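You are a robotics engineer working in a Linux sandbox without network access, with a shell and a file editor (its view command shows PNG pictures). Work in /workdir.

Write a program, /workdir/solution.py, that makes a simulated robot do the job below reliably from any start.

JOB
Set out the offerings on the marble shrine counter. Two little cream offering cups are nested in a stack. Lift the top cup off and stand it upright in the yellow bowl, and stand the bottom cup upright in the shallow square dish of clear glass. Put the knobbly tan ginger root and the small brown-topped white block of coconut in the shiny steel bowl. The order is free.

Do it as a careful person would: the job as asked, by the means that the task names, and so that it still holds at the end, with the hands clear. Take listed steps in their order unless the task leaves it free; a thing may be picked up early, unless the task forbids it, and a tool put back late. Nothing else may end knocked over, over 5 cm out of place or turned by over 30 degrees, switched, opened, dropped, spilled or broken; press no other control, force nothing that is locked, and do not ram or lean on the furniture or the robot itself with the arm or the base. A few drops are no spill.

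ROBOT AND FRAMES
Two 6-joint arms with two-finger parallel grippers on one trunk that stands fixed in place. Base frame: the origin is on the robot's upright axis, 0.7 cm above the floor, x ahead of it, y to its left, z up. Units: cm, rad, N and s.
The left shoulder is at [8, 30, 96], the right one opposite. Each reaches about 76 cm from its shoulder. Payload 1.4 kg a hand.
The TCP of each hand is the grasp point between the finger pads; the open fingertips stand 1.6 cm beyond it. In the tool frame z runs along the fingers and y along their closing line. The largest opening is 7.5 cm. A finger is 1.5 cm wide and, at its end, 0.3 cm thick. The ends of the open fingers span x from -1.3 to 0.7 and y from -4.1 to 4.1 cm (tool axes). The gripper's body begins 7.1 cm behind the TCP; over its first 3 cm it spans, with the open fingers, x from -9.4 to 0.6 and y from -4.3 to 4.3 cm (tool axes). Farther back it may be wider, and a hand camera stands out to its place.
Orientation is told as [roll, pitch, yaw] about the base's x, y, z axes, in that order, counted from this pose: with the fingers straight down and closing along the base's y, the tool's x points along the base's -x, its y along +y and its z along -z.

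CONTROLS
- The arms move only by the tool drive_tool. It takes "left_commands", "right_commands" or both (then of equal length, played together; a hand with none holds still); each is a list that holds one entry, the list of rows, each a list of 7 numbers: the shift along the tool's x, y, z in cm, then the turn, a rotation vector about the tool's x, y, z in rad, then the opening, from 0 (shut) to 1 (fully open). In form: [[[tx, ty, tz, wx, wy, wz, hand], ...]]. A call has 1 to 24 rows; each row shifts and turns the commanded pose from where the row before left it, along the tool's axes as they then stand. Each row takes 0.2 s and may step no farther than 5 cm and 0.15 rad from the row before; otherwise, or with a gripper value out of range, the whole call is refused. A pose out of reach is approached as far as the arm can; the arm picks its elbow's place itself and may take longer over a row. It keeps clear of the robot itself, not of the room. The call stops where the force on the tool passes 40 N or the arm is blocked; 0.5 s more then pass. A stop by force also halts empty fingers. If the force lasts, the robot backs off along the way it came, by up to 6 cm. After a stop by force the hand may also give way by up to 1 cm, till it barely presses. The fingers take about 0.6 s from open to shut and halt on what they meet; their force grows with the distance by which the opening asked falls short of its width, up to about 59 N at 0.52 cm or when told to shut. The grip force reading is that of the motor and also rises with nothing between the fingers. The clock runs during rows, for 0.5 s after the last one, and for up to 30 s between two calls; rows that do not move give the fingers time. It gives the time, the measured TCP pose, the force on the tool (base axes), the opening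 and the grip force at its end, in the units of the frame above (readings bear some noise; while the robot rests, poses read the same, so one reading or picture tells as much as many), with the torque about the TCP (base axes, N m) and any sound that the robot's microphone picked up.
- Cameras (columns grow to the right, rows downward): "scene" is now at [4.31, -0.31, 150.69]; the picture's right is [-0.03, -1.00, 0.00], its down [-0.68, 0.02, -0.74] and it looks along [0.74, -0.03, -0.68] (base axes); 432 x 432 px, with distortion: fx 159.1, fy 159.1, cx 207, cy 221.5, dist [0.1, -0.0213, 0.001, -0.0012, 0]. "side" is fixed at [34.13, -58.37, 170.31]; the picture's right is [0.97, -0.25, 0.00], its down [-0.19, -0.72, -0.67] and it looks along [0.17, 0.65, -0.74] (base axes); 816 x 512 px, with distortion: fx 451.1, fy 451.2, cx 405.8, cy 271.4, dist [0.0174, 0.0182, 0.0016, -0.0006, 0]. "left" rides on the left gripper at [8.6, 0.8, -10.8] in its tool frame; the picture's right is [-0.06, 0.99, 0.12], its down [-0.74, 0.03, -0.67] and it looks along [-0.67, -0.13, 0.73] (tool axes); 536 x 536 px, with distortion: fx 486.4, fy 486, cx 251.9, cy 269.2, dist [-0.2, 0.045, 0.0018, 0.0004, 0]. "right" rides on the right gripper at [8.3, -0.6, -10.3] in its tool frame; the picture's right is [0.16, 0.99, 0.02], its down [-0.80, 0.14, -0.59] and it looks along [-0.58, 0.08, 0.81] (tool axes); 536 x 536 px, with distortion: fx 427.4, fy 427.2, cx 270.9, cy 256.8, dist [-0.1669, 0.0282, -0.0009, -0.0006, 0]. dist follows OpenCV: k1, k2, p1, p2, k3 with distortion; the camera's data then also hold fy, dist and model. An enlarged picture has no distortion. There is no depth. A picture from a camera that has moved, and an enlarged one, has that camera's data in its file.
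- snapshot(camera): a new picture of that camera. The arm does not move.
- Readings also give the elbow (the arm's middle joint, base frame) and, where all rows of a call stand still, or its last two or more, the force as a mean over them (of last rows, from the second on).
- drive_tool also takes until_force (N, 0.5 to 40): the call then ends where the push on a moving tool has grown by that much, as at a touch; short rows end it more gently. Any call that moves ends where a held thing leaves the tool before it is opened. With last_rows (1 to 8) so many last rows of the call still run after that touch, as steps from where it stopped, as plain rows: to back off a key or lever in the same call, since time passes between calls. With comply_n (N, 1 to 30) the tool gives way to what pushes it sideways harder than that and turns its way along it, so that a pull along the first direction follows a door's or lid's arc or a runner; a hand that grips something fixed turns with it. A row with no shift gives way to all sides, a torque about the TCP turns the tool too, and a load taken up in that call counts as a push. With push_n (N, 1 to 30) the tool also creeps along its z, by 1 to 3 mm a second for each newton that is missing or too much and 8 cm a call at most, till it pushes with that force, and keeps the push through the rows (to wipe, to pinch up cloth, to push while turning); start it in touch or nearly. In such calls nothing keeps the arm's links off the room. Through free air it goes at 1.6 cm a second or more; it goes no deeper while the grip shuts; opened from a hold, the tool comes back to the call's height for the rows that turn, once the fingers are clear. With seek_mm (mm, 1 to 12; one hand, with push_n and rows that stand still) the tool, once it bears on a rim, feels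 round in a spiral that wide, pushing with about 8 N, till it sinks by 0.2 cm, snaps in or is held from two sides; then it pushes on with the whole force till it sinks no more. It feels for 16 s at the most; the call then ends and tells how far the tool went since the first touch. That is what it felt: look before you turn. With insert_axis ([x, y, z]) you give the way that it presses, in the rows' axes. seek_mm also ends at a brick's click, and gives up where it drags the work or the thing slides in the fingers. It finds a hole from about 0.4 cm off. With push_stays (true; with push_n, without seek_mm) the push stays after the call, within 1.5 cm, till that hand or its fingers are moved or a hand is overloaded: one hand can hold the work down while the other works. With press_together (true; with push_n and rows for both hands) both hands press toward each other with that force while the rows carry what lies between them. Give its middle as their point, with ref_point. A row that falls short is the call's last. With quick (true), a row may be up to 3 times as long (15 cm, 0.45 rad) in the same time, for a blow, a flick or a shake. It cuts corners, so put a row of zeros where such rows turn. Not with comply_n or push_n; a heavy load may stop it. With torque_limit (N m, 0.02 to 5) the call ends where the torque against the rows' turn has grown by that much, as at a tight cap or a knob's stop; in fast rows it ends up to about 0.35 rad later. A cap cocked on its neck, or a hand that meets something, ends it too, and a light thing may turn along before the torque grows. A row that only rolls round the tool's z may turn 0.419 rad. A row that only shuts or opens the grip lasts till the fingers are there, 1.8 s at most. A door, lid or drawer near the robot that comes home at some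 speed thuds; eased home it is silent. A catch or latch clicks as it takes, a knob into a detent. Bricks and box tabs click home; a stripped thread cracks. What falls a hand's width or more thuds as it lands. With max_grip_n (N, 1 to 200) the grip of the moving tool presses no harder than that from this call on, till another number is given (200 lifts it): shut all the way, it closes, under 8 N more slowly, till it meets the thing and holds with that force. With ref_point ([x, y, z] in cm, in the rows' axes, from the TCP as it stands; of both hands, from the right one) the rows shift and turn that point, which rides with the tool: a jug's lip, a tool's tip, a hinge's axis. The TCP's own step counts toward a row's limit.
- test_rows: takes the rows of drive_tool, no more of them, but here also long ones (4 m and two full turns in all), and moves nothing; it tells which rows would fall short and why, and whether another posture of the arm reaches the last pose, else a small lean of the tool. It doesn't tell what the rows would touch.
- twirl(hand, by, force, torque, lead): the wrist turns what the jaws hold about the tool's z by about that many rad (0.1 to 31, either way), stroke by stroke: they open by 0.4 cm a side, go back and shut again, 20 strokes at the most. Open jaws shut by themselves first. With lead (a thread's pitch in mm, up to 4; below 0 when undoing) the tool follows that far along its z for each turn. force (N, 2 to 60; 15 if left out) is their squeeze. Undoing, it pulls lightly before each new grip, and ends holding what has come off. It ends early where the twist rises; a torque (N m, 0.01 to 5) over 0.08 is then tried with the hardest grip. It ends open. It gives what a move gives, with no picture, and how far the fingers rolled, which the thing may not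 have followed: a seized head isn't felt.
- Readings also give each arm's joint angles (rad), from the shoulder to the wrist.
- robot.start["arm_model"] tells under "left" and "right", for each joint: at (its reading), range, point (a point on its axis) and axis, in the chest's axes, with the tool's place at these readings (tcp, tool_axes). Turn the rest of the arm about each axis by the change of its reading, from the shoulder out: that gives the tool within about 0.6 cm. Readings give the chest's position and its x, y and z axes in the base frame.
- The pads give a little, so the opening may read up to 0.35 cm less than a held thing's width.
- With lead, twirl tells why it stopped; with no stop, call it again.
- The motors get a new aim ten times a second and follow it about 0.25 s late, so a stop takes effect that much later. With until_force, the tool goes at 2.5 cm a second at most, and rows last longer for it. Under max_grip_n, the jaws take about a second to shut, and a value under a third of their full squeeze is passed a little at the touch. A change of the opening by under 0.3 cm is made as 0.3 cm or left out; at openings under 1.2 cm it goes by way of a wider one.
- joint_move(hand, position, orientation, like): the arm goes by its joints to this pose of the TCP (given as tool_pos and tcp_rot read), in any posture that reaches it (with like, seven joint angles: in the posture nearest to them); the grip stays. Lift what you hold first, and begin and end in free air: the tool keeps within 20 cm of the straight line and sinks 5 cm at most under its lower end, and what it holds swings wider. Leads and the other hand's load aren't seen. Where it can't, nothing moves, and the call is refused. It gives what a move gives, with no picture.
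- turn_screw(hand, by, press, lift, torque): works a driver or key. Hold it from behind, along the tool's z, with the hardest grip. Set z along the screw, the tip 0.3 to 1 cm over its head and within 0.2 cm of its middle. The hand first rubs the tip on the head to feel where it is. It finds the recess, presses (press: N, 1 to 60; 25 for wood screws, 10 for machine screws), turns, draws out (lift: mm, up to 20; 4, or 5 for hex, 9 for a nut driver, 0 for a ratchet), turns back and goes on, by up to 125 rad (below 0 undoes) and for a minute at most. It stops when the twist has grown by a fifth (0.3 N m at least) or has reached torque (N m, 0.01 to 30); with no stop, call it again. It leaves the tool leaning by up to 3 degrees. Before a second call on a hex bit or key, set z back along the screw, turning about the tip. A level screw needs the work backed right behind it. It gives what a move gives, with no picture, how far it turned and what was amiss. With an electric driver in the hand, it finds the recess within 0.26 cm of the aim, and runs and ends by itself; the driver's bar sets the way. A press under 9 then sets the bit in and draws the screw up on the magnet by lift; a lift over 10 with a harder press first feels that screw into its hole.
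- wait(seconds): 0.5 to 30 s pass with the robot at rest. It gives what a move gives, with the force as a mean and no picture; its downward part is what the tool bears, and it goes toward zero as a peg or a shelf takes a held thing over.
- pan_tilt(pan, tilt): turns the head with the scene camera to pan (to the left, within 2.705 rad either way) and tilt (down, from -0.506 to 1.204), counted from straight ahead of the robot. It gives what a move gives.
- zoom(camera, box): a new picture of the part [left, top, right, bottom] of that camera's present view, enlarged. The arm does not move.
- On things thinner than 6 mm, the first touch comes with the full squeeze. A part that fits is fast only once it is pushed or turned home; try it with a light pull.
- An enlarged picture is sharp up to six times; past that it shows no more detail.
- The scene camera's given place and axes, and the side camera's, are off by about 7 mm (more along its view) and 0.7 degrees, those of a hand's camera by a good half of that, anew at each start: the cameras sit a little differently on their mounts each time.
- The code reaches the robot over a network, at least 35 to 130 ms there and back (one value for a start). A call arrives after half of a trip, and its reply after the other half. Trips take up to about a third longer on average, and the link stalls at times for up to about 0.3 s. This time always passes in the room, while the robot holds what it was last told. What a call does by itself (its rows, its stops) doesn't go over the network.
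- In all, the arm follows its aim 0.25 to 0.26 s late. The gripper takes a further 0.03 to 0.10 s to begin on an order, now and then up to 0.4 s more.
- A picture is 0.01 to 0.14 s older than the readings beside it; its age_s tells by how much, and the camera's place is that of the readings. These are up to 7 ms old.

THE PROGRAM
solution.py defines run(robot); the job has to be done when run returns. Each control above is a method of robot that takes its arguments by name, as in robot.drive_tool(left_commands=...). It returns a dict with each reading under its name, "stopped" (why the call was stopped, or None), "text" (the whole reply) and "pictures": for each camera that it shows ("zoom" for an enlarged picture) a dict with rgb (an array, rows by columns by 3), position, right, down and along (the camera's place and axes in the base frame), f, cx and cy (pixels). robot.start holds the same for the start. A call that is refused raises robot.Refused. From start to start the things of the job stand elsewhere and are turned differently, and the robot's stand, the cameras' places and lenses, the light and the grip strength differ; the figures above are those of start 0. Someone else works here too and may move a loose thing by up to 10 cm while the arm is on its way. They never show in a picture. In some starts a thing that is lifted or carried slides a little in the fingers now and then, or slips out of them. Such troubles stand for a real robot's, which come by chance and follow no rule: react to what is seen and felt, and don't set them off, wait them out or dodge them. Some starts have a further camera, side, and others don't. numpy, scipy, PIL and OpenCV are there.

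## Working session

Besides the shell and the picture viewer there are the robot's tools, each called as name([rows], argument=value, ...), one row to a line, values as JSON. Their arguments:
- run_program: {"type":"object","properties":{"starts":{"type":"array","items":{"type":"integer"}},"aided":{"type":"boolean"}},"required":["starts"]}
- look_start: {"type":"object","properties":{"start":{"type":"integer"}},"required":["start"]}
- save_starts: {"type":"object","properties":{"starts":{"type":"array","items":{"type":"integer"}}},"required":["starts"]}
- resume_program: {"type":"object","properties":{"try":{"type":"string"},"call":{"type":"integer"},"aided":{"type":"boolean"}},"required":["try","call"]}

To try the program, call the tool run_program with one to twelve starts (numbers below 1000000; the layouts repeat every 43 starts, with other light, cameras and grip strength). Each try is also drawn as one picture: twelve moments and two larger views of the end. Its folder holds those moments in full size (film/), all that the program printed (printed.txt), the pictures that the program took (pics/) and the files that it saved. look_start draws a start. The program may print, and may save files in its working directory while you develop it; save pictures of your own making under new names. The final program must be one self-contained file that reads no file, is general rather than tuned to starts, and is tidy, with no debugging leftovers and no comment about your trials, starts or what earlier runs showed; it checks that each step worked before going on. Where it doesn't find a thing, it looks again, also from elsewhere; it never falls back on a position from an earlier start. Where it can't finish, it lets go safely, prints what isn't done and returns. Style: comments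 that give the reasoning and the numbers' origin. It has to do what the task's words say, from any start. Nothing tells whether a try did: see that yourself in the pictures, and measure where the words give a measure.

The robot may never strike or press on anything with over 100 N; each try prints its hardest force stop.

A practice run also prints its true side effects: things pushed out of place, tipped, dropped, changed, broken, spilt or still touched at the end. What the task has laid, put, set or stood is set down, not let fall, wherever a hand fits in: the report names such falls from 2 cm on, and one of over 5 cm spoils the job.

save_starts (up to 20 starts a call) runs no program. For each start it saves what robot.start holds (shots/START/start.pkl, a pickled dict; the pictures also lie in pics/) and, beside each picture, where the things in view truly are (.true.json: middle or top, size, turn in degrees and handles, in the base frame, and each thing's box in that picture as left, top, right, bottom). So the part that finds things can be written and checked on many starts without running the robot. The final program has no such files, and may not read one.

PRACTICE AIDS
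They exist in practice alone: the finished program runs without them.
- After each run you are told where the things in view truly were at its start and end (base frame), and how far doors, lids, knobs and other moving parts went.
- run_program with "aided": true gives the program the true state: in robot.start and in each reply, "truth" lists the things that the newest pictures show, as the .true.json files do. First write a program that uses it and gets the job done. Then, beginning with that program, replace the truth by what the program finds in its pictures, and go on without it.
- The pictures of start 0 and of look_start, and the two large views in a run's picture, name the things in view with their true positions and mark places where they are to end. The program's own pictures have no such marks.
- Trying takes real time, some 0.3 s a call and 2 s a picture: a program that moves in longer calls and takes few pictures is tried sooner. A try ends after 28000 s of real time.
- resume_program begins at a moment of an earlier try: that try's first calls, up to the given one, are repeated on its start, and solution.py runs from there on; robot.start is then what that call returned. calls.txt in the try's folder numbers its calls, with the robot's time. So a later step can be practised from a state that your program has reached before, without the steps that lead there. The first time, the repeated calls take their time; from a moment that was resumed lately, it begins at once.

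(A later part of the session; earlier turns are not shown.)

```bash
cd /workdir/dev; cat parts/60_job.py
```

```text
# ------------------------------------------------------------------- the job

TRIES = 6  # for each thing: enough for a change of hands, a moved thing and a slip, twice over


class Scene:
    """What stands where on the counter, as the head camera last saw it."""

    def __init__(self, robot, arms):
        self.robot, self.arms = robot, arms
        self.wide = Picture.of(robot.snapshot(camera="scene")["pictures"]["scene"])
        # One picture gives no distances: the top is first taken to be as high as the shoulders,
        # and then moved along the sight lines till the two bowls come out at their size.
        z, eye = arms[0].base[2], self.wide.position[2]
        yaw = counter_heading(self.wide, bearing(self.wide.axes[:, 2]), z)
        self.counter = find_counter([self.wide], yaw, z, 3, arms)
        pictures = self.enlargements()
        survey = Survey(pictures, self.counter, arms)
        bowls = [survey.find(kind, self.counter.middle) for kind in BOWLS]
        scale = np.mean([max(found, key=lambda bowl: bowl.score).scale for found in bowls if found] or [1.0])
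        self.counter = find_counter(pictures, yaw, eye - (eye - z) / scale, 8, arms)
        # While the cups are nested, "top cup" stands for the stack and there is no "bottom cup".
        self.things = {kind: Thing(kind, self.counter.middle) for kind in (*VESSELS, *FOODS)}
        self.things["top cup"] = Thing("stack", self.counter.middle)
        self.missing = set(self.things)  # those whose place isn't known, or that are in a hand
        self.ornaments, self.chart, self.first = [], None, None
        self.review(pictures)

    def enlargements(self, middles=np.linspace(-0.8, 0.8, 5) * SPAN, reach=15):
        """Enlarged pictures of the stretches of the counter that lie within `reach` cm of these middles."""
        counter, pictures = self.counter, []
        for along in middles:
            corners = [counter.leftward * (along + aside) + counter.inward * depth + counter.z * UP
                       for aside in (-reach, reach) for depth in (counter.front - 6, counter.back + 8)]
            uv = self.wide.project(np.array(corners)).clip(0, self.wide.rgb.shape[1::-1])
            if np.ptp(uv, axis=0).min() > 12:
                box = np.r_[uv.min(0), uv.max(0)].astype(int).tolist()
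                pictures.append(Picture.of(self.robot.zoom(camera="scene", box=box)["pictures"]["zoom"]))
        return pictures

    def known(self, *but):
        return [thing for name, thing in self.things.items() if name not in (*but, *self.missing)]

    def vessel_round(self, thing):
        """The name of the vessel that a thing is in, or None."""
        for name in VESSELS.keys() - self.missing:
            vessel = self.things[name]
            if vessel.shape.radii(vessel.inward(thing.middle)) < vessel.shape.top[-2, 0] - 1:
                return name
        return None

    def is_home(self, name):
        if name not in self.things or name not in HOMES or name in self.missing:
            return False
        return self.vessel_round(self.things[name]) == HOMES[name] and (name in FOODS or self.things[name].upright)

    def review(self, pictures=None, handled=None):
        """Look over the whole counter, with the arms out of the way, and find everything anew.

        A thing that was `handled` but not delivered may now rest in another way, so it is searched for afresh.
        """
        survey = Survey(pictures or self.enlargements(), self.counter, self.arms, self.first)
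        self.first = self.first or survey
        # The best known go first, so that a lost cup isn't taken for its twin.
        order = sorted(self.things, key=lambda name: 0.5 if name == handled else name in self.missing)
        self.missing |= {handled} - {None}
        if "top cup" in self.missing and "bottom cup" in self.things:
            self.check_nesting(survey)
        for name in order:
            if name in self.things:
                self.seek(survey, name)
        self.ornaments = survey.ornaments(self.known())
        self.chart = survey.chart(self.known())

    def glance(self, place, sought=None, but=None):
        """Look past the arm at what stands about a place, for someone may have moved it. Is `sought` seen?"""
        survey = Survey(self.enlargements([place @ self.counter.leftward], 24), self.counter, self.arms, self.first)
        seen = {}
        for name, thing in self.things.items():
            watched = name not in (but, *self.missing) and not self.is_home(name) and survey.edges.shows(thing)
            # The arm's shadow weakens an outline, so here three quarters of the usual score will do.
            if name == sought or watched and survey.refit(thing).score < 0.75:
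                seen[name] = self.seek(survey, name)
                if name in self.missing:
                    raise Setback(f"the {VESSELS.get(name, name)} is no longer where it was")
        return seen.get(sought)

    def check_nesting(self, survey):
        """A top cup that is lost may have dropped back into the other."""
        cup = self.things["bottom cup"]
        stack = survey.refit(Thing("stack", cup.place, cup.axes, cup.scale))
        if stack.score > max(1, survey.refit(cup).score):
            del self.things["bottom cup"]
            self.things["top cup"] = stack
            self.missing -= {"top cup", "bottom cup"}

    def candidates(self, survey, name):
        """Lists of matches for a thing: first those at its last place, then those anywhere."""
        last = self.things[name]
        if name not in self.missing:
            vessel = name in HOMES and self.vessel_round(last)
            yield survey.find_in(last.kind, self.things[vessel]) if vessel else [survey.refit(last)]
        found = survey.find(last.kind, last.middle, self.known(name) + self.ornaments)
        if last.kind in RESTS:
            taken = {self.vessel_round(other) for other in self.known(name) if other.kind == last.kind}
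            for vessel in VESSELS.keys() - taken - self.missing:
                found += survey.find_in(last.kind, self.things[vessel])
        # If both cups are lost, a match goes to the one that was last seen nearer to it.
        rivals = [self.things[other] for other in self.missing - {name} if self.things[other].kind == last.kind]
        yield [thing for thing in found
               if all(length(thing.middle - last.middle) < length(thing.middle - rival.middle) for rival in rivals)]

    def seek(self, survey, name):
        """Find a thing anew, and tell whether it is seen. If not, it is missing, unless its place is hidden."""
        last, found = self.things[name], []

        def merit(thing):  # a match as and where the thing was counts for more than a stray one
            expected = thing.upright == last.upright and length(thing.middle - last.middle) < 2
            return thing.score + 0.25 * (expected and name not in self.missing) - 0.1 * (not thing.upright)

        for matches in self.candidates(survey, name):
            found += matches
            if any(thing.score > 1.1 for thing in found):
                break
        best = max(found, key=merit, default=None)
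        # A bowl's wall may hide what is behind it, and a food that was let go in it; a cup in it must show.
        excused = (name not in self.missing and not (last.kind == "cup" and self.vessel_round(last))
                   and not survey.edges.shows(last, self.known(name)))
        if best and (best.score > 1.1 if excused else merit(best) > 1):
            self.things[name] = best
            self.missing.discard(name)
            return True
        if not excused:
            self.missing.add(name)
        return False

    def spots_in_home(self, name, arm):
        """Places for a thing on its vessel's floor, and what each costs."""
        home = self.things[HOMES[name]]
        way = bearing(home.place - arm.base)
        if name in FOODS:  # to one side, so that both lie on the floor; in a far bowl, on the near slope
            short, aside = combinations((-1.2, 0, 1.2, 2.2, 3.0, 3.6, 4.2), (-1.6, 0, 1.6))
            costs = 0.05 * short ** 2 + 1.2 * ((aside == 0) & (short < 2))
        else:
            room = home.shape.top[1, 0] * home.scale - SHAPES["cup"].wall[0, 0]
            short, aside = combinations(np.array([-0.5, -0.25, 0, 0.25, 0.5, 0.75, 0.95]) * room, [0.0])
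            costs = 3 * (short / room) ** 2
        spots = (home.at_height(home.shape.floor) - short[:, None] * heading(way)
                 + aside[:, None] * heading(way + np.pi / 2))
        return spots, costs

    def free_spots(self, arms, near):
        """Bare places on the counter, in the head's view, that these arms reach well, and what each costs."""
        counter, obstacles = self.counter, self.known() + self.ornaments
        # They stay about the things of the job, for a white ornament farther off may have gone unnoticed.
        ends = [thing.place @ counter.leftward for thing in self.things.values()]
        along, depth = combinations(np.arange(min(ends) - 15, max(ends) + 15, 2.5),
                                    np.arange(counter.front + 6, counter.back - 6, 2.5))
        spots = along[:, None] * counter.leftward + depth[:, None] * counter.inward + counter.z * UP
        sight_lines = spots + np.linspace(0, 10, 4)[:, None, None] * unit(self.wide.position - spots)
        gaps = np.min([thing.distance(sight_lines) for thing in obstacles], (0, 1))
        costs = 0.01 * length(spots - near) + np.maximum(5.5 - gaps, 0) ** 2
        for arm in arms:
            axes = orientation(bearing(spots - arm.base), 42 * DEGREE)
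            costs += Planner(arm, counter, obstacles).strain(spots + 2.2 * UP, axes, FULL_OPENING).clip(0, 30)
            costs += (np.maximum(length(spots - arm.base) - 50, 0) / 6) ** 2
        best = np.argsort(costs)[:4]
        return spots[best], costs[best]


class Job:
    def __init__(self, robot):
        self.arms = [Arm(robot, hand) for hand in SIDES]
        self.troubles = Setback, robot.Refused
        for arm in self.arms:
            # The hands start below the top and near its edge: they come straight up, then fold.
            position, axes = arm.pose()
            raised = np.array([min(position[0], 37.5), position[1], max(position[2], 100.5)])
            arm.follow([arm.joints(raised, axes), arm.folded()])
        self.scene = Scene(robot, self.arms)

    def planner(self, arm, *but):
        return Planner(arm, self.scene.counter, self.scene.known(*but) + self.scene.ornaments)

    def confirm(self, arm, name, doubt=0.35):
        """Look from the hand: is the thing within about `doubt` cm of its place? If so, that is refined.

        Gives None where the counter's edge or another thing hides it, so that the hand can't tell.
        """
        edges, thing = arm.look(self.scene.chart), self.scene.things[name]
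        eye = edges.picture.position
        if eye[2] < self.scene.counter.z:
            return None
        nearer = [other for other in self.scene.known(name, "glass")
                  if length(other.middle - eye) - other.shape.radius < length(thing.middle - eye)]
        yaw = 0.08 if thing.kind in FOODS or not thing.upright else 0.02 * thing.shape.square
        seen = Edges(edges.picture, edges.hidden | covered(edges.picture, nearer)).fit(
            thing, shift=(doubt, doubt, 0.1), twist=(0, 0, yaw), soft=6)
        if not Edges(edges.picture, ~edges.picture.valid).shows(thing, nearer) and seen.score < 0.55:
            return None
        if seen.score < 0.33:
            return False
        too_high = (seen.place - thing.place) * UP  # it stands on the counter, so this is the hand's error
        arm.shift = arm.shift - too_high
        self.scene.things[name] = seen.moved(-too_high)
        return True

    def pick(self, arm, name, grasp, spots):
        """Take a thing up, with a grasp that suits the spots where it is to go."""
        scene = self.scene

        def sighted(doubt):
            if self.confirm(arm, name, doubt) is False:
                raise Setback(f"the {name} is no longer where it was")
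            return scene.things[name]

        arm.opening = FULL_OPENING
        self.planner(arm).go_to_see(grasp.position + 7 * UP, grasp.axes, 7)
        offset = grasp.position - scene.things[name].place
        thing = sighted(0.35)
        scene.glance(grasp.position, but=name)
        grasp = self.planner(arm, name).transfer(thing, *spots)[1] or grasp._replace(position=thing.place + offset)
        offset = grasp.position - thing.place
        arm.opening = grasp.opening
        along_pads = UP - grasp.axes[2, 1] * grasp.axes[:, 1]
        self.planner(arm).go(arm.nearest(grasp.position + 3.2 * along_pads, grasp.axes))
        thing = sighted(0.25)
        for _ in range(3):
            arm.settle(arm.nearest(thing.place + offset, grasp.axes))
            # From down here the camera sees the flat foods edge-on, which tells little but their height.
            thing = sighted(0.05 if name in FOODS else 0.15)
            if length(thing.place + offset - arm.pose()[0]) < (0.25 if thing.kind == "stack" else 0.35):
                break
        if not arm.take(lifted(thing), grasp.width):
            raise Setback(f"the fingers missed the {name}")
        position, axes = arm.pose()
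        scene.things[name] = lifted(thing)
        scene.missing.add(name)
        if thing.kind == "stack":
            scene.things["bottom cup"] = Thing("cup", thing.place, thing.axes, thing.scale)
            self.part_cups(arm)
        arm.follow([arm.nearest(position + rise * UP, axes) for rise in (2, 4.2)], pace=1.0)
        arm.look(scene.chart)

    def part_cups(self, arm):
        """Nested cups cling, and jam anew if they tilt. So the top one rises in three small stages, till its
        foot is at the other's rim, and waits at each till the other is seen to stand on the counter."""
        (position, axes), lower = arm.pose(), self.scene.things["bottom cup"]
        rises, waits = [0.8, 1.6, 2.5], 0
        while rises:
            arm.settle(arm.nearest(position + rises[0] * UP, axes), 0.2, 4)
            arm.pause(2.5)
            picture = arm.photo().moved(*arm.pose())
            edges = Edges(picture, ~picture.valid)
            seen = max((edges.fit(lower.moved(height * UP), (0.25, 0.25, 0.1), (0.04, 0.04, 0), soft=4)
                        for height in np.arange(0, rises[0] + 0.1, 0.4)), key=lambda cup: cup.score)
            if seen.middle[2] < lower.middle[2] + 0.22 + 0.13 * rises[0]:
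                rises.pop(0)
            elif (waits := waits + 1) > 15:
                arm.settle(arm.nearest(position, axes), 0.2, 2)
                arm.release()
                raise Setback("the cups don't come apart")

    def landing(self, arm, spots):
        landing = self.planner(arm).landing(arm.held, arm.width(), *spots)
        if landing.position is None:
            raise Setback(f"the {arm.hand} hand can't set its load down there")
        return landing

    def bring_home(self, arm, name):
        """Carry the load over its vessel, checking from before it and from above that it is still there."""
        scene, home = self.scene, HOMES[name]
        last_seen = np.full(3, np.inf)
        for rise in (1, 3, 5, 7):  # from higher up, the load hides less of the vessel
            landing, vessel = self.landing(arm, scene.spots_in_home(name, arm)), scene.things[home]
            self.planner(arm).go_to_see(landing.above + rise * UP, landing.axes, 11)
            seen = self.confirm(arm, home) or scene.glance(vessel.place, home)
            if not seen or length(scene.things[home].place - vessel.place) > 1.5:
                continue
            # From above, little of the vessel may be in view; then a second look from here decides.
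            unmoved, last_seen = length(scene.things[home].place - last_seen) < 1, scene.things[home].place
            self.planner(arm).go(arm.nearest(landing.above, landing.axes))
            if self.confirm(arm, home, 0.25) or unmoved:
                return self.set_down(arm, name, self.landing(arm, scene.spots_in_home(name, arm)))
        raise Setback(f"the {VESSELS[home]} is no longer where it was")

    def put_on_counter(self, arm, name, spots):
        landing = self.landing(arm, spots)
        self.planner(arm).go(arm.nearest(landing.above + UP, landing.axes))
        arm.look(self.scene.chart)
        self.set_down(arm, name, self.landing(arm, spots))

    def set_down(self, arm, name, landing):
        """Lower the load and let go. The bowls are light and tip if pressed, so the hand stops just short."""
        arm.settle(arm.nearest(landing.position + 1.2 * UP, landing.axes), 0.2, 2)
        if name in FOODS or landing.fall > 0.5:
            arm.settle(arm.nearest(landing.position + 0.1 * UP, landing.axes), 0.2, 2)
        else:
            arm.touch_down(landing.position, landing.axes, 0.3 if landing.fall else 1.5)
        self.scene.things[name] = arm.load().levelled(landing.spot[2])
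        self.scene.missing.discard(name)
        arm.release()
        arm.follow([arm.nearest(place, landing.axes) for place in np.linspace(arm.pose()[0], landing.above, 3)[1:]], 1.2)

    def plan(self, name):
        """The arm and the grasp for a thing, and the spots on the counter if it can't go home at one go."""
        scene, thing = self.scene, self.scene.things[name]

        def cheapest(halts):
            plans = [(*self.planner(arm, name).transfer(thing, *(halt or scene.spots_in_home(name, arm))), arm, halt)
                     for arm, halt in halts]
            return min(plans, key=lambda plan: plan[0])[1:]

        if name in FOODS or thing.upright:
            grasp, arm, halt = cheapest((arm, None) for arm in self.arms)
            if not grasp:  # the arm that reaches it passes it to the one that reaches its vessel
                first, second = (min(self.arms, key=lambda arm: length(end.place - arm.base))
                                 for end in (thing, scene.things[HOMES[name]]))
                grasp, arm, halt = cheapest([(first, scene.free_spots({first, second}, thing.place))])
        else:  # near its shoulder and the counter's edge, a hand can tilt most either way to stand a cup up
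            grasp, arm, halt = cheapest((arm, scene.free_spots([arm], arm.base)) for arm in self.arms)
        if not grasp:
            raise Setback(f"there is no way to take the {name}")
        return grasp, arm, halt

    def move(self, name):
        grasp, arm, halt = self.plan(name)
        scene, delivered = self.scene, False
        try:
            self.pick(arm, name, grasp, halt or scene.spots_in_home(name, arm))
            if halt:
                self.put_on_counter(arm, name, halt)
            else:
                self.bring_home(arm, name)
                delivered = True
        except self.troubles as trouble:
            print(f"Moving the {name}: {trouble}.")
            if name in scene.missing:  # the search for it begins under the hand
                scene.things[name] = scene.things[name].moved(arm.pose()[0] - scene.things[name].middle)
            self.back_off(arm, name)
        self.fold(arm)
        scene.review(handled=None if delivered else name)

    def back_off(self, arm, name):
        """Leave a step that failed: set the load down on bare marble, and rise over all that is loose."""
        for _ in range(2):
            if arm.held:
                with contextlib.suppress(*self.troubles):
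                    self.put_on_counter(arm, name, self.scene.free_spots([arm], arm.pose()[0]))
        with contextlib.suppress(*self.troubles):
            if arm.held:
                arm.release()
            position, axes = arm.pose()
            rise = max(self.scene.counter.z + 11 - position[2], 0)
            arm.follow([arm.nearest(position + share * rise * UP, axes) for share in (0.3, 0.6, 1)], 1.5)

    def fold(self, arm):
        for _ in range(3):
            with contextlib.suppress(*self.troubles):
                self.planner(arm).go(arm.folded())
                break
            self.back_off(arm, None)
        arm.trim = np.zeros(6)

    def search(self, names):
        """Look again for things that aren't seen: from the head, then all round from each hand."""
        scene, counter = self.scene, self.scene.counter
        scene.review()
        for arm in self.arms:
            post = arm.base * LEVEL + 33 * counter.inward + (counter.z + 18) * UP
            for aside in (-50, 0, 50):  # a hand's camera spans 60 degrees
                if names & scene.missing:
                    yaw = counter.yaw + SIDES[arm.hand] * aside * DEGREE
                    arm.opening = FULL_OPENING
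                    self.planner(arm).go(arm.nearest(post, orientation(yaw, 30 * DEGREE)))
                    edges = arm.look(scene.chart)
                    grazing = slant(unit(edges.picture.rays(edges.picture.pixels()))) > 62 * DEGREE
                    edges.picture.valid = ~grow(edges.hidden | grazing, 6)
                    survey = Survey([edges.picture], counter, [other for other in self.arms if other is not arm])
                    for name in names & scene.missing:
                        scene.seek(survey, name)
            self.fold(arm)

    def work(self):
        scene, tries = self.scene, dict.fromkeys(HOMES, 0)
        while True:
            undone = [name for name in HOMES if not scene.is_home(name)]
            ready = [name for name in undone if name in scene.things and tries[name] < TRIES]
            if not ready:
                break
            name = min(ready, key=tries.get)
            needed = {name, HOMES[name]}
            tries[name] += 1
            try:
                if needed & scene.missing:
                    self.search(needed)
                if needed & scene.missing:
                    tries[name] += 2
                else:
                    self.move(name)
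            except self.troubles as trouble:
                print(f"Moving the {name}: {trouble}.")
                for arm in self.arms:
                    self.fold(arm)
        for name in undone:
            print(f"Not done: the {name} isn't seen in the {VESSELS[HOMES[name]]}.")


def run(robot):
    Job(robot).work()
```

```bash
cd /workdir/runs/042_start102; awk '$1>=18 && $1<=35' log.txt | cut -c1-220; ls film pics | head -60; sed -n 18,36p calls.txt | cut -c1-200
```

```text
 18   33.8   look r reg [ 1.16 -0.6  -0.87] [1.65 0.   4.67]
 18   33.8   confirm top cup 0.69 [ 0.04  0.01 -0.05]
 19   36.2   grip 0.00 -> 4.65 26.30
 20   37.3   settle [-0.17 -0.04  0.16] trim [ 2 -4 -9  7 -5 -2] F [-12.8, -5.0, -5.1]
 22   40.4    part 0.23 z 0.04 lean 2 [(59.1, -9.0, 98.1, 0), (59.1, -9.0, 96.8, 0)]
 22   40.4    part 0.51 z 0.71 lean 2 [(59.1, -9.0, 98.1, 0), (59.1, -9.0, 96.8, 0)]
 22   40.4    part 0.67 z 0.87 lean 1 [(59.1, -9.0, 98.1, 0), (59.1, -9.0, 96.8, 0)]
 22   40.4   settle [-0.17 -0.05  0.2 ] trim [ 2 -4 -9  7 -5 -2] F [-6.7, -2.8, -4.0]
 24   43.8    part 0.55 z -0.05 lean 1 [(59.1, -9.0, 98.1, 0), (59.1, -9.0, 95.8, 0)]
 24   43.8    part 0.48 z 0.16 lean 1 [(59.1, -9.0, 98.1, 0), (59.1, -9.0, 95.8, 0)]
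 24   43.8    part 0.20 z 0.69 lean 3 [(59.1, -9.0, 98.1, 0), (59.1, -9.0, 95.8, 0)]
 26   45.8   settle [-0.03  0.01  0.08] trim [  2   8 -18  11  -5  -2] F [-5.7, -3.2, -4.1]
 28   48.9    part 0.54 z -0.05 lean 0 [(59.3, -8.9, 98.7, 0), (59.1, -9.0, 95.8, 0)]
 28   48.9    part 0.48 z 0.16 lean 1 [(59.3, -8.9, 98.7, 0), (59.1, -9.0, 95.8, 0)]
 28   48.9    part 0.31 z 0.50 lean 3 [(59.3, -8.9, 98.7, 0), (59.1, -9.0, 95.8, 0)]
 28   48.9    part 0.17 z 1.27 lean 8 [(59.3, -8.9, 98.7, 0), (59.1, -9.0, 95.8, 0)]
 28   48.9    part 0.17 z 1.62 lean 1 [(59.3, -8.9, 98.7, 0), (59.1, -9.0, 95.8, 0)]
 29   50.1   settle [-0.06 -0.02  0.03] trim [  2   8 -18  11  -5  -2] F [-9.0, -4.3, -4.8]
 31   53.2    part 0.55 z -0.09 lean 1 [(59.2, -8.9, 99.6, 0), (59.1, -9.0, 95.8, 0)]
 31   53.2    part 0.48 z 0.17 lean 1 [(59.2, -8.9, 99.6, 0), (59.1, -9.0, 95.8, 0)]
 31   53.2    part 0.34 z 0.50 lean 3 [(59.2, -8.9, 99.6, 0), (59.1, -9.0, 95.8, 0)]
 31   53.2    part 0.09 z 1.21 lean 1 [(59.2, -8.9, 99.6, 0), (59.1, -9.0, 95.8, 0)]
 31   53.2    part 0.08 z 1.57 lean 3 [(59.2, -8.9, 99.6, 0), (59.1, -9.0, 95.8, 0)]
 31   53.2    part 0.19 z 2.15 lean 2 [(59.2, -8.9, 99.6, 0), (59.1, -9.0, 95.8, 0)]
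 31   53.2    part 0.22 z 2.38 lean 3 [(59.2, -8.9, 99.6, 0), (59.1, -9.0, 95.8, 0)]
 33   55.0   look r reg [ 1.14 -0.56 -0.81] [1.69 0.06 4.56] held [1.27 0.04 2.54] lean 1 0.77
 33   55.0   landing 0.05 yaw 9 tilt 40 fall 0.00 total 0.00 0.0s
 34   58.3 STOPPED stopped in row 5 (right hand): the held thing left the tool; the commanded pose is now the measured one
 34   58.3 TRUTH moved yellow [59.3, -21.7, 97.1] [59.5, -22.9, 97.1]
 34   58.3 PRINT Moving the top cup: the load slipped out of the right hand.
film:
00_0s.png
01_26s.png
02_49s.png
03_93s.png
04_120s.png
05_154s.png
06_185s.png
07_237s.png
08_318s.png
09_400s.png
10_545s.png
11_678s.png

pics:
000_left.json
000_left.png
000_right.json
000_right.png
000_scene.json
000_scene.png
000_side.json
000_side.png
005_scene.json
005_scene.png
006_zoom.json
006_zoom.png
007_zoom.json
007_zoom.png
008_zoom.json
008_zoom.png
009_zoom.json
009_zoom.png
010_zoom.json
010_zoom.png
013_right.json
013_right.png
014_zoom.json
014_zoom.png
016_right.json
016_right.png
022_right.json
022_right.png
027_right.json
027_right.png
030_right.json
030_right.png
035_right.json
035_right.png
038_right.json
038_right.png
041_right.json
041_right.png
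046_zoom.json
046_zoom.png
047_zoom.json
047_zoom.png
048_zoom.json
048_zoom.png
049_zoom.json
18 34.0 s snapshot
19 36.2 s drive_tool
20 37.3 s drive_tool
21 40.4 s wait
22 40.5 s snapshot
23 43.8 s wait
24 44.0 s snapshot
25 45.0 s drive_tool
26 45.8 s drive_tool
27 48.9 s wait
28 49.0 s snapshot
29 50.1 s drive_tool
30 53.2 s wait
31 53.4 s snapshot
32 55.0 s drive_tool
33 55.2 s snapshot
34 58.3 s drive_tool
35 59.6 s drive_tool
36 64.5 s drive_tool
```

```bash
cd /workdir/dev; cat parts/00_head.py parts/40_arm.py parts/50_plan.py
```

```text
"""Set out the offerings on the shrine counter."""
import contextlib
import copy
import functools
import itertools
from collections import namedtuple

import cv2
import numpy as np
from scipy import ndimage
from scipy.optimize import least_squares
from scipy.spatial.transform import Rotation

UP = np.array([0.0, 0.0, 1.0])
LEVEL = np.array([1.0, 1.0, 0.0])
DEGREE = np.pi / 180

VESSELS = {"yellow": "yellow bowl", "steel": "steel bowl", "glass": "glass dish"}
BOWLS = ("yellow", "steel")
FOODS = ("ginger", "coconut")
# In the order of work: the ginger goes before the coconut, which fits into the room that is left.
HOMES = {"top cup": "yellow", "bottom cup": "glass", "ginger": "steel", "coconut": "steel"}
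SLAB = 3.0  # thickness of the marble, cm
SPAN = 70.0  # the arms reach no farther than this along the counter, either way


class Setback(Exception):
    """A step didn't work; the job looks again and tries anew."""


def turn(vector):
    """Rotation matrix (or matrices) of a rotation vector."""
    return Rotation.from_rotvec(vector).as_matrix()


def turn_vector(matrix):
    return Rotation.from_matrix(matrix).as_rotvec()


def heading(angle):
    """Level unit vector(s) at this angle from the base's x."""
    return np.stack([np.cos(angle), np.sin(angle), np.zeros_like(angle)], -1)


def bearing(vector):
    return np.arctan2(vector[..., 1], vector[..., 0])


def slant(direction):
    """Angle of unit vector(s) from straight down."""
    return np.arccos(np.clip(-direction[..., 2], -1, 1))


def length(vector):
    return np.linalg.norm(vector, axis=-1)


def unit(vector):
    return vector / np.maximum(length(vector), 1e-9)[..., None]


def combinations(*values):
    """Every combination of these values, as one flat array for each."""
    return [grid.ravel() for grid in np.meshgrid(*values, indexing="ij")]


def blur(image, sigma):
    return cv2.GaussianBlur(image, (0, 0), sigma)


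def grow(mask, pixels):
    """The mask widened by so many pixels."""
    return cv2.distanceTransform((~mask).astype(np.uint8), cv2.DIST_L2, 3) <= pixels


def peaks(image, count=5):
    """Rows and columns of the highest peaks of an image, down to half the highest."""
    tops = np.argwhere((image == ndimage.maximum_filter(image, 9)) & (image > max(0.5 * image.max(), 0.05)))
    return sorted(map(tuple, tops), key=lambda top: -image[top])[:count]


def sample(image, uv):
    """Bilinear values of an image at pixel places of any shape; 0 outside it."""
    flat = np.nan_to_num(uv).reshape(-1, uv.shape[-2], 2).clip(-9e3, 9e3).astype(np.float32)
    values = cv2.remap(image, flat, None, cv2.INTER_LINEAR)
    return values.reshape(uv.shape[:-1] + image.shape[2:])


# ---------------------------------------------------------------------- arms

SIDES = {"left": 1.0, "right": -1.0}
# Link lengths (cm) and the forearm's crank (rad), as robot.start["arm_model"] gives them.
UPPER_ARM, FOREARM, CRANK, WRIST, TOOL_AHEAD, TOOL_ASIDE = 26.4, 25.22, 0.2402, 7.4, 16.66, 4.4
# Ranges of swivel, shoulder, elbow and the wrist's pitch, yaw and roll, a little inside the true
# ones. The elbow keeps a bend, for a nearly straight arm can't be steered lengthwise.
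LOWEST = np.array([-2.4, -1.05, CRANK + 0.22, -1.44, -1.44, -1.95])
HIGHEST = np.array([2.4, 2.0, 2.92, 1.44, 1.44, 1.95])
# How far each joint's command has to lead it before friction lets it move (rad, on the low side).
FRICTION = np.array([0.002, 0.006, 0.004, 0.002, 0.002, 0.002])
FULL_OPENING = 7.5
RELEASE = 1.0  # how much wider than the load the fingers open to let go, cm
SQUEEZE = 30  # N, half of what the gripper can: firm, and harmless to china, root and dried nut
CORNER = np.array([0.6, 0.0, 1.6])  # of the fingertips: their lowest point when the hand tilts forward
# A finger's two outer edges as its camera sees them: x, distance from the pad's face, z (tool axes).
FINGER_EDGES = ([(0.6, 0, 1.6), (-0.73, 0, 1.6), (-3.93, 0, -3.0)],
                [(0.6, 0.24, 1.6), (0.6, 0.52, 0), (0.6, 0.74, -1.2), (0.6, 2.16, -4.5)])


def orientation(yaw, tilt):
    """Tool axes with a level closing line, the fingers tilted from straight down toward `yaw`."""
    yaw, tilt = np.broadcast_arrays(yaw, tilt)
    z = np.sin(tilt)[..., None] * heading(yaw) - np.cos(tilt)[..., None] * UP
    y = heading(yaw + np.pi / 2)
    return np.stack([np.cross(y, z), y, z], -1)


def both_fingers(points, width):
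    """Points of one finger, with y counted from its pad, on each of the two at this opening."""
    points = np.array(points, float) + (0, width / 2, 0)
    return points, points * (1, -1, 1)


def finger_mask(picture, width):
    """What the fingers cover in a picture that is given in the tool's frame."""
    back, side = FINGER_EDGES
    blade, root = [*back, *side[:3]], [*back[1:], *side[2:], (0.6, 3, -6), (-9, 0, -6)]
    return np.any([hull_mask(picture, part) for points in (blade, root) for part in both_fingers(points, width)], 0)


class Arm:
    """One arm. Its poses and joint angles are the true ones, in the chart's frame, not those read."""

    def __init__(self, robot, hand):
        self.robot, self.hand = robot, hand
        self.base = np.array([6.0, 30 * SIDES[hand], 96.0])  # on the swivel's axis
        self.reply = robot.start
        # The true tool differs from its reading as by errors of the wrist's joints and a shift.
        self.shift, self.wrist_error, self.located = np.zeros(3), np.zeros(6), False
        self.command = self.reading()
        self.aim = self.joints(*self.command)
        self.sense, self.trim = np.zeros(6), np.zeros(6)
        self.opening = FULL_OPENING
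        self.held, self.held_width = None, 0.0  # a thing in the tool's frame, and the opening it gives
        self.lens = (np.array(robot.start["pictures"][hand]["position"]) - self.command[0]) @ self.command[1]
        self.mount_errors = []

    def reading(self):
        axes = Rotation.from_euler("xyz", self.reply[self.hand + "_tcp_rot"]).as_matrix() * (-1, 1, -1)
        return np.array(self.reply[self.hand + "_tool_pos"], float), axes

    def measured(self):
        position, axes = self.reading()
        return self.joints(position + self.shift, axes) + self.wrist_error

    def pose(self):
        return self.pose_at(self.measured())

    def correct(self, position, axes):
        """Take this as the tool's present pose."""
        joints = self.measured()
        turns = least_squares(lambda x: turn_vector(axes.T @ self.links(joints + np.r_[0, 0, 0, x])[1]), np.zeros(3))
        change = np.r_[0, 0, 0, turns.x]
        self.wrist_error, self.aim = self.wrist_error + change, self.aim + change
        self.shift = self.shift + position - self.pose()[0]
        self.located = True

    def width(self):
        return self.reply[self.hand + "_width"]

    def links(self, joints):
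        """Places of shoulder, elbow, wrist and TCP, and the tool's axes, as they would be read."""
        swivel, shoulder, elbow, pitch, yaw, roll = np.moveaxis(joints, -1, 0)[..., None]
        out, across = heading(swivel[..., 0]), heading(swivel[..., 0] + np.pi / 2)

        def along(angle):
            return np.sin(angle) * out + np.cos(angle) * UP

        droop = shoulder + elbow + pitch
        z = np.cos(yaw) * along(droop) + np.sin(yaw) * across
        under = along(droop + np.pi / 2)
        x = np.cos(roll) * under + np.sin(roll) * np.cross(z, under)
        steps = [self.base + 2 * out, UPPER_ARM * along(shoulder), FOREARM * along(shoulder + elbow - CRANK),
                 WRIST * along(droop) + TOOL_AHEAD * z + TOOL_ASIDE * x]
        return np.cumsum(steps, 0), np.stack([x, np.cross(z, x), z], -1)

    def pose_at(self, joints):
        places, axes = self.links(joints)
        return places[3] + self.shift, axes

    def joints(self, position, axes):
        """Joint angles for true poses; out of reach, the elbow comes out straight."""
        x, z = axes[..., 0], axes[..., 2]
        wrist = position - self.shift - TOOL_AHEAD * z - TOOL_ASIDE * x - self.base
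        swivel = bearing(wrist)
        out, across = heading(swivel), heading(swivel + np.pi / 2)
        droop = np.arctan2((z * out).sum(-1), z[..., 2]) % (2 * np.pi)
        ahead = length(wrist * LEVEL) - 2 - WRIST * np.sin(droop)
        high = wrist[..., 2] - WRIST * np.cos(droop)
        cosine = (ahead ** 2 + high ** 2 - UPPER_ARM ** 2 - FOREARM ** 2) / (2 * UPPER_ARM * FOREARM)
        bend = np.arccos(cosine.clip(-1, 1))
        shoulder = np.arctan2(ahead, high) - np.arctan2(FOREARM * np.sin(bend), UPPER_ARM + FOREARM * np.cos(bend))
        under = np.cos(droop)[..., None] * out - np.sin(droop)[..., None] * UP
        roll = np.arctan2((x * np.cross(z, under)).sum(-1), (x * under).sum(-1))
        return np.stack([swivel, shoulder, bend + CRANK, droop - shoulder - bend - CRANK,
                         np.arcsin((z * across).sum(-1).clip(-1, 1)), roll], -1)

    def reaches(self, position, axes):
        joints = self.joints(position, axes)
        return ((joints > LOWEST) & (joints < HIGHEST)).all(-1)

    def nearest(self, position, axes):
        """Joints for a pose; if need be with the fingers tilted up, which reaches farther, or drawn back."""
        tilts, backs = combinations(np.arange(0, 41) * DEGREE, np.arange(0, 8.0, 0.5))
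        way = bearing(position - self.base)
        positions = position - backs[:, None] * heading(way)
        turned = turn(tilts[:, None] * heading(way - np.pi / 2)) @ axes
        best = np.argmin(tilts + 0.15 * backs + 9 * ~self.reaches(positions, turned))
        return self.joints(positions[best], turned[best]).clip(LOWEST, HIGHEST)

    def folded(self):
        """Joints with the hand before the chest, clear of the counter and below the head's view of it."""
        side = SIDES[self.hand]
        return self.joints(np.array([16, 9 * side, 103]) + self.shift,
                           orientation(-65 * DEGREE * side, 60 * DEGREE)) + self.wrist_error

    def balls(self, joints, width):
        """Centres and radii of balls that stand for the hand and the arm at these joint angles."""
        share, z = combinations((0, 0.4, 1), (1.6, 1.0, 0.3, -0.5, -1.4, -2.4, -3.4, -4.4, -5.4))
        x = 0.6 - share * (1.33 + 0.7 * (1.6 - z))
        thickness = np.interp(-z, (-1.6, 0, 1.2, 5.4), (0.24, 0.52, 0.74, 2.55))
        fingers = np.vstack(both_fingers(np.column_stack([x, thickness, z]), width))
        housing = np.column_stack(combinations((-0.4, -8.4), (-3.6, -1.2, 1.2, 3.6), (-6.3, -7.9)))
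        camera = self.lens + (0.7, 0, -1.0)  # a 2 cm cube behind its lens, on a stalk
        stalk = np.linspace((0.5, 0, -12), camera, 5)[:-1]
        motor = np.linspace((-4.4, 0, -10), (-4.4, 0, -19), 3)
        groups = [(fingers, 0.0), (housing, 1.2), (camera[None], 1.45), (stalk, 0.9), (motor, 3.6)]
        places, axes = self.links(joints)
        hand = np.vstack([points for points, _ in groups]) @ np.swapaxes(axes, -1, -2)
        arm = np.concatenate([np.linspace(places[i], places[i + 1], 5, axis=-2)[..., 1:, :] for i in (0, 1)], -2)
        radii = np.concatenate([np.full(len(points), radius) for points, radius in groups] + [np.full(8, 4.0)])
        return np.concatenate([hand + places[3][..., None, :], arm], -2) + self.shift, radii

    def mask(self, picture):
        """What the arm and its load cover in a picture from the head, with a margin for their doubt."""
        centres, radii = self.balls(self.aim, self.width())
        corners = unit(np.column_stack(combinations(*[(-1.0, 0, 1)] * 3)))
        shells = centres[:, None] + (radii[:, None, None] + (0.6 if self.located else 1.2)) * corners
        parts = [shells[:27], shells[27:54], shells[54:70], shells[70:75], shells[[75, 76, 77, -1]],
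                 shells[78:82], shells[81:]]
        mask = np.any([hull_mask(picture, part.reshape(-1, 3)) for part in parts], 0)
        return mask | self.load().mask(picture) if self.held else mask

    def load(self):
        return self.held.moved(*self.pose())

    def drive(self, steps):
        """Send one row for each of these joint aims, each led by the friction and the trim."""
        for start in range(0, len(steps), 24):
            rows, (position, before) = [], self.command
            for joints, sense in steps[start:start + 24]:
                led = joints - self.wrist_error + sense * FRICTION + self.trim
                places, axes = self.links(led.clip(LOWEST - 0.06, HIGHEST + 0.06))
                rows.append(np.r_[(places[3] - position) @ before, turn_vector(before.T @ axes),
                                  self.opening / FULL_OPENING].tolist())
                position, before = places[3], axes
            self.reply = self.robot.drive_tool(**{self.hand + "_commands": [rows]}, max_grip_n=SQUEEZE)
            self.command, self.aim, self.sense = (position, before), joints, sense
            stopped = self.reply["stopped"] or "out of reach" in self.reply["text"]
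            if stopped:  # the robot then takes the measured pose as the commanded one
                self.command, self.aim, self.trim = self.reading(), self.measured(), np.zeros(6)
            self.feel_load()
            if stopped:
                raise Setback(f"the {self.hand} arm was stopped")

    def feel_load(self):
        """Fingers that have closed farther than on their load have lost it."""
        if self.held and self.width() < self.held_width - 1.0:
            self.held, self.opening = None, self.width()
            raise Setback(f"the load slipped out of the {self.hand} hand")

    def sense_toward(self, change):
        return np.where(np.abs(change) > 0.002, np.sign(change), self.sense)

    def follow(self, waypoints, pace=3.0):
        """Go through these joint angles in straight lines, at `pace` cm a row."""
        steps = []
        for start, end in zip([self.aim, *waypoints], waypoints):
            positions, axes = self.pose_at(np.linspace(start, end, 9))
            travel = length(np.diff(positions, axis=0)).max()
            turning = length(turn_vector(axes[1:] @ axes[:-1].transpose(0, 2, 1))).max()
            count = int(np.ceil(8 * max(travel, 35 * turning) / pace))
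            self.sense = self.sense_toward(end - start)
            steps += [(joints, self.sense) for joints in np.linspace(start, end, count + 1)[1:]]
        self.drive(steps)

    def settle(self, joints, tolerance=0.12, rounds=6):
        """Go slowly to these joint angles, and trim the command till the readings agree."""
        self.follow([joints], pace=1.0)
        for _ in range(rounds):
            if np.abs(self.pose_at(joints)[0] - self.pose()[0]).max() < tolerance:
                break
            error = (joints - self.measured()).clip(-0.03, 0.03)
            self.trim = (self.trim + 0.9 * error).clip(-0.04, 0.04)
            if abs(self.trim[1]) == 0.04:  # more than sag and friction ask of the shoulder: the hand is blocked
                self.trim = np.zeros(6)
                return self.drive([(joints, self.sense)])
< truncated lines 307-349 >
...icture = picture.moved(-position @ axes, axes.T)
        if not self.held and len(self.mount_errors) < 5:
            lines = [pair for edge in FINGER_EDGES for line in both_fingers(edge, self.width())
                     for pair in zip(line, line[1:])]
            points = np.vstack([np.linspace(a, b, 12)[1:-1] for a, b in lines])
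            tangents = np.repeat([b - a for a, b in lines], 10, 0)
            edges, error = Edges(picture, ~picture.valid), np.zeros(3)
            for soft, spread in ((8, 0.45), (2.5, 0.15), (0.8, 0.06)):
                error, score = climb(lambda errors: edges.support(points - errors[:, None], tangents,
                                                                  np.ones(len(points)), soft),
                                     error, [spread] * 3, 9, 300)
            if score > 0.6:
                self.mount_errors.append(error)
        if self.mount_errors:
            picture.position += np.median(self.mount_errors, 0)
            self.lens = picture.position
        return picture

    def look(self, chart):
        """Take a picture and find from it the load's pose and the hand's. Gives the picture's edges."""
        picture = self.photo()
        hidden = finger_mask(picture, self.width())
        if self.held:
            self.follow_load(Edges(picture.moved(*self.pose()), hidden))
            hidden |= grow(self.held.mask(picture), 4)
        found = chart.locate(picture, hidden, *self.pose(), 0.45 if self.located else 1.0)
        if found:
            self.correct(*found)
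        return Edges(picture.moved(*self.pose()), hidden)

    def follow_load(self, edges):
        """See how far the load has slid in the fingers; its weight takes it downward."""
        slid = edges.fit(self.load(), shift=(0.1, 0.1, 0.3), soft=7)
        if slid.score > 0.47:
            self.held = slid.seen_from(*self.pose())


# ------------------------------------------------------------------ planning

FLATTEST = 71 * DEGREE  # tilted farther from straight down, a hand at a low thing sees no marble
Grasp = namedtuple("Grasp", "cost position axes opening width held")
Landing = namedtuple("Landing", "cost position axes fall spot above")  # above: where the load clears the rim


def grips(thing):
    """Ways to pinch a thing: (point, its height over the fingertips, closing angle or None, width, cost)."""
    if thing.kind == "stack":
        # 1.2 cm of the top cup stand out, and the fingertips must stay above the lower rim.
        return [(thing.at_height(4.8), 0.85, None, 4.7, 0.0)]
    if thing.kind == "cup" and thing.axes[2, 2] < -0.5:  # on its head
        return [(thing.middle, 0.7, None, 4.3, 0.0)]
    if thing.kind == "cup" and not thing.upright:  # by foot and mouth, which serves only to move it nearer
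        return [(thing.middle + 0.5 * UP, 0.4, bearing(thing.axes[:, 2]), 3.5, 30.0)]
    if thing.kind == "cup":
        # The deeper the pinch, the farther the cup can slide in it; the higher, the farther the hand reaches.
        return [(thing.at_height(3.6), depth, None, 4.7, 1.7 - depth) for depth in (1.7, 1.25, 0.85)]
    along = bearing(thing.axes[:, int(abs(thing.axes[2, 0]) > 0.5)])  # its longest level axis
    if thing.kind == "coconut":
        return [(thing.middle, 0.45, closing, np.ptp(thing.surface @ heading(closing)), cost)
                for closing, cost in ((along + np.pi / 2, 0.0), (along, 0.2))]
    return [(thing.middle, 0.75, along + np.pi / 2, 3.0, 0.0), (thing.middle, 0.75, along, 5.9, 2.0)]


def pinches(thing, way):
    """Families of tool poses that pinch a thing: (tilts to it, positions, axes, width, opening, costs)."""
    if thing.kind == "cup" and not thing.upright and thing.axes[2, 2] > -0.5:
        # On its side: across its rim or its waist, from any side that is free, with the pads' tips.
        tilts, sides = combinations(np.arange(-20, 131, 5) * DEGREE, np.arange(0, 360, 4) * DEGREE)
        axes = thing.axes @ orientation(sides, tilts)
        slants = slant(axes[..., 2])
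        costs = np.where(slants < FLATTEST, 3 * (slants - 30 * DEGREE) ** 2, np.inf)
        for height, width, play, cost in ((3.6, 4.7, 1.8, 0.0), (3.6, 4.7, 1.0, 2.0), (1.4, 4.0, 1.4, 3.0)):
            yield tilts, thing.at_height(height) - axes @ (-0.25, 0, 0.9), axes, width, width + play, cost + costs
    for point, depth, closing, width, cost in grips(thing):
        tilts, yaws = combinations(np.arange(14 * DEGREE, FLATTEST, 2 * DEGREE), way + np.arange(-80, 81, 4) * DEGREE)
        askew = 0 * yaws if closing is None else np.abs((yaws - closing) % np.pi - np.pi / 2) * width
        axes = orientation(yaws, tilts)
        # The point goes in the middle of the stretch that the pads have at its height.
        ahead = np.clip(depth / np.tan(2 * tilts), -0.4, 0.6)
        positions = point - depth * UP - ahead[:, None] * heading(yaws) - axes @ CORNER
        costs = np.where(askew < 1.6, cost + (askew / 0.7) ** 2 + (tilts - 40 * DEGREE) ** 2, np.inf)
        yield tilts, positions, axes, width, min(width + (1.8 if closing is None else 2.8), FULL_OPENING), costs


def attitudes(held, way, in_vessel):
    """Tool axes in which an arm that points this way may let go of a load, and what each costs."""
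    if held.kind in FOODS:
        yaws, tilts = combinations(np.radians(np.arange(-45, 46, 15)), np.radians(np.r_[18:48:6, 48:79:3]))
        return orientation(way + yaws, tilts), (tilts - 45 * DEGREE) ** 2
    upright = np.arctan2(-held.axes[0, 2], -held.axes[2, 2])
    leans = np.arange(-9, 10, 3) if in_vessel else np.arange(-27, 28, 9)
    yaws, tilts = combinations(np.radians(np.arange(-45, 46, 15)), upright + np.radians(leans))
    axes = orientation(way + yaws, tilts)
    if not in_vessel:
        yaws, tilts, rolls = np.radians(combinations((-30, 0, 30), range(20, 61, 10), range(-100, 101, 20)))
        axes = np.vstack([axes, orientation(way + yaws, tilts) @ turn(rolls[:, None] * UP)])
    # By its shape, a cup rocks back onto its foot from up to 39 degrees, and falls onto its side from up
    # to 128. A fallen cup that can't be stood up at one go is laid down crosswise to the arm, for from
    # there a quarter roll of the wrist does it.
    mouths = axes @ held.axes[:, 2]
    leans, asides = slant(-mouths) / DEGREE, np.abs(bearing(mouths @ turn(way * UP))) / DEGREE
    costs = np.where(leans < 39, (leans / 7) ** 2, 25 + ((leans - 75) / 15) ** 2 + ((asides - 80) / 20) ** 2)
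    costs += (np.maximum(slant(axes[..., 2]) - FLATTEST, 0) / 0.15) ** 2
    foot_free = abs(held.axes[1, 2]) < 0.5
    steady = foot_free & (leans < 28) | (leans > 65) & (leans < 120)
    return axes[steady], costs[steady]


def lifted(thing):
    """What comes along when this thing is pinched and lifted."""
    return Thing("cup", thing.at_height(1.2), thing.axes, thing.scale) if thing.kind == "stack" else thing


class Planner:
    """Chooses poses and ways for one arm among the things that it must not touch."""

    def __init__(self, arm, counter, obstacles):
        self.arm, self.counter, self.obstacles = arm, counter, obstacles

    def clearance(self, joints, width, load=None):
        """Least gap to the surroundings: of the fingers (with their load), and of the rest."""
        centres, radii = self.arm.balls(joints, width)
        if load:
            positions, axes = self.arm.pose_at(joints)
            centres = np.concatenate([centres, positions[:, None] + load.surface @ axes.transpose(0, 2, 1)], 1)
            radii = np.r_[radii, np.zeros(len(load.surface))]
        gaps = self.counter.distance(centres)
        for thing in self.obstacles:
            near = ((centres[..., :2] - thing.place[:2]) ** 2).sum(-1) < (thing.shape.radius + 8) ** 2
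            gaps[near] = np.minimum(gaps[near], thing.distance(centres[near]))
        gaps -= radii
        return gaps[:, radii == 0].min(1), gaps[:, radii > 0].min(1)

    def strain(self, positions, axes, width):
        """A cost for standing at these poses: infinite out of reach or in touch, small where at ease."""
        cost = np.full(len(positions), np.inf)
        able = self.arm.reaches(positions, axes)
        if able.any():
            joints = self.arm.joints(positions[able], axes[able])
            fingers, rest = self.clearance(joints, width)
            ease = (np.maximum(1.2 - rest, 0) ** 2 + 3 * np.maximum(0.8 - fingers, 0) ** 2
                    + 0.4 * joints[:, 4] ** 2 + 8 * np.maximum(LOWEST[2] + 0.4 - joints[:, 2], 0) ** 2)
            cost[able] = np.where(np.minimum(fingers, rest) > 0.15, ease, np.inf)
        return cost

    def grasps(self, thing):
        """The best grasp for each way of pinching and each tilt, cheapest first."""
        found = []
        for tilts, positions, axes, width, opening, costs in pinches(thing, bearing(thing.place - self.arm.base)):
            sight_lines = np.linspace(positions + axes @ self.arm.lens, thing.middle, 9)[:-2]
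            sight_gaps = np.min([other.distance(sight_lines) for other in self.obstacles], (0, 1))
            costs = costs + self.strain(positions, axes, opening) + (1.5 - sight_gaps).clip(0, 1.5)
            for tilt in np.unique(tilts[np.isfinite(costs)]):
                i = np.argmin(np.where(tilts == tilt, costs, np.inf))
                held = lifted(thing).seen_from(positions[i], axes[i])
                found.append(Grasp(costs[i], positions[i], axes[i], opening, width, held))
        return sorted(found, key=lambda grasp: grasp.cost)

    def landing(self, held, width, spots, spot_costs):
        """The best pose to let go of a load over one of these spots, or None."""
        axes, costs = attitudes(held, bearing(spots.mean(0) - self.arm.base), spots[0, 2] > self.counter.z + 0.1)
        how, which = combinations(np.arange(len(axes)), np.arange(len(spots)))
        axes = axes[how]
        positions = spots[which] - axes @ held.middle
        points = positions[:, None] + held.surface @ axes.transpose(0, 2, 1)
        floor, rim = np.full(points.shape[:2], self.counter.z), self.counter.z + 1
        for thing in self.obstacles:
            if length(spots - thing.place).min() < 8:
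                floor, rim = np.maximum(floor, thing.top_under(points)), max(rim, thing.surface[:, 2].max())
        aboves = positions + (rim + 1.5 - points[..., 2].min(1))[:, None] * UP
        positions[:, 2] += (floor - points[..., 2]).max(1)
        slides = (positions + axes @ held.middle - spots[which])[:, 2] - held.shape.height / 2
        # A food that is laid on a bowl's slope only slides down it, which is gentler than a free fall.
        per_slide, per_fall = (5.0, 5.0) if held.kind == "cup" else (1.6, 2.0)
        costs = costs[how] + spot_costs[which] + per_slide * slides
        best = Landing(np.inf, None, None, None, None, None)
        for fall in np.arange(0, 4.5, 0.2):  # where the hand doesn't fit in, it stops short
            worth = np.flatnonzero((costs + per_fall * fall < best.cost) & (slides + fall < 5.0))
            totals = costs[worth] + per_fall * fall + self.strain(positions[worth] + fall * UP, axes[worth],
                                                                  width + RELEASE)
            if len(worth) and totals.min() < best.cost:
                i = worth[np.argmin(totals)]
                best = Landing(totals.min(), positions[i] + fall * UP, axes[i], fall, spots[which[i]], aboves[i])
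        return best

    def transfer(self, thing, spots, spot_costs):
        """The grasp that goes best with a landing on one of these spots: (cost, grasp)."""
        best = np.inf, None
        for grasp in self.grasps(thing):
            if grasp.cost + 0.3 > best[0]:
                break
            landing = self.landing(grasp.held, grasp.width, spots, spot_costs)
            if grasp.cost + landing.cost < best[0]:
                best = grasp.cost + landing.cost, grasp
        return best

    def go_to_see(self, position, axes, back):
        """Go for a look at `position` from about `back` cm before it, clear of everything."""
        yaw, width = bearing(axes[:, 1]) - np.pi / 2, max(self.arm.opening, self.arm.width())
        tilt = np.clip(np.arctan2(axes[:, 2] @ heading(yaw), -axes[2, 2]), 14 * DEGREE, 42 * DEGREE)
        backs, rises = combinations(np.linspace(back, 0, 5), np.arange(0, 10.0, 1.5))
        positions = position - backs[:, None] * heading(yaw) + rises[:, None] * UP
        joints = np.array([self.arm.nearest(p, orientation(yaw, tilt)) for p in positions])
        gaps = np.minimum(*self.clearance(joints, width, self.arm.held))
        costs = rises - backs + 20 * np.maximum((1.5 if self.arm.located else 3.0) - gaps, 0)
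        if self.arm.held:  # if it slips, it is to land on the counter
            costs += 20 * np.maximum(self.counter.front + 6 - positions @ self.counter.inward, 0)
        self.go(joints[np.argmin(costs)])

    def route(self, goal, width):
        """Joint waypoints to the goal: the shortest way, up and back as need be, that keeps clear."""
        arm, ends = self.arm, np.array([self.arm.aim, goal])
        end_places, end_axes = arm.pose_at(ends)
        end_gaps = np.minimum(*self.clearance(ends, width, arm.held))
        margin = 1.8 if arm.located else 3.0

        def leg_cost(start, end):
            joints = np.linspace(start, end, 2 + int(np.abs(end - start).max() / 0.04))
            places = arm.pose_at(joints)[0]
            # Near its ends, a way need be no clearer than they are.
            wanted = np.minimum(margin, (end_gaps + 0.2 * length(places[:, None] - end_places)).min(1) - 0.1)
            lack = np.maximum(wanted - np.minimum(*self.clearance(joints, width, arm.held)), 0).max()
            if arm.held:
                lack += 0.1 * np.maximum(self.counter.front + 4 - places @ self.counter.inward, 0).mean()
            return length(np.diff(places, axis=0)).sum() + 40 * lack

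        offsets = list(itertools.product((0, 3, 6, 10, 15), (0, 6, 13, 22)))
        firsts, lasts = ([arm.nearest(place + rise * UP - back * heading(end[0]), axes) for rise, back in offsets
                          if length((place - arm.base) * LEVEL) - back > 20 or not back]
                         for end, place, axes in zip(ends, end_places, end_axes))
        firsts = [(leg_cost(ends[0], joints), arm.pose_at(joints)[0], joints) for joints in firsts]
        lasts = [(leg_cost(joints, ends[1]), arm.pose_at(joints)[0], joints) for joints in lasts]
        pairs = [(a[0] + b[0], length(a[1] - b[1]), a[2], b[2]) for a in firsts for b in lasts]
        best, way = np.inf, None
        for cost, span, first, last in sorted(pairs, key=lambda pair: pair[0] + pair[1]):
            if cost + span < best - 0.5:
                cost += leg_cost(first, last)
                if cost < best:
                    best, way = cost, [first, last, goal]
        return way

    def go(self, goal):
        self.arm.follow(self.route(goal, max(self.arm.opening, self.arm.width())))
```

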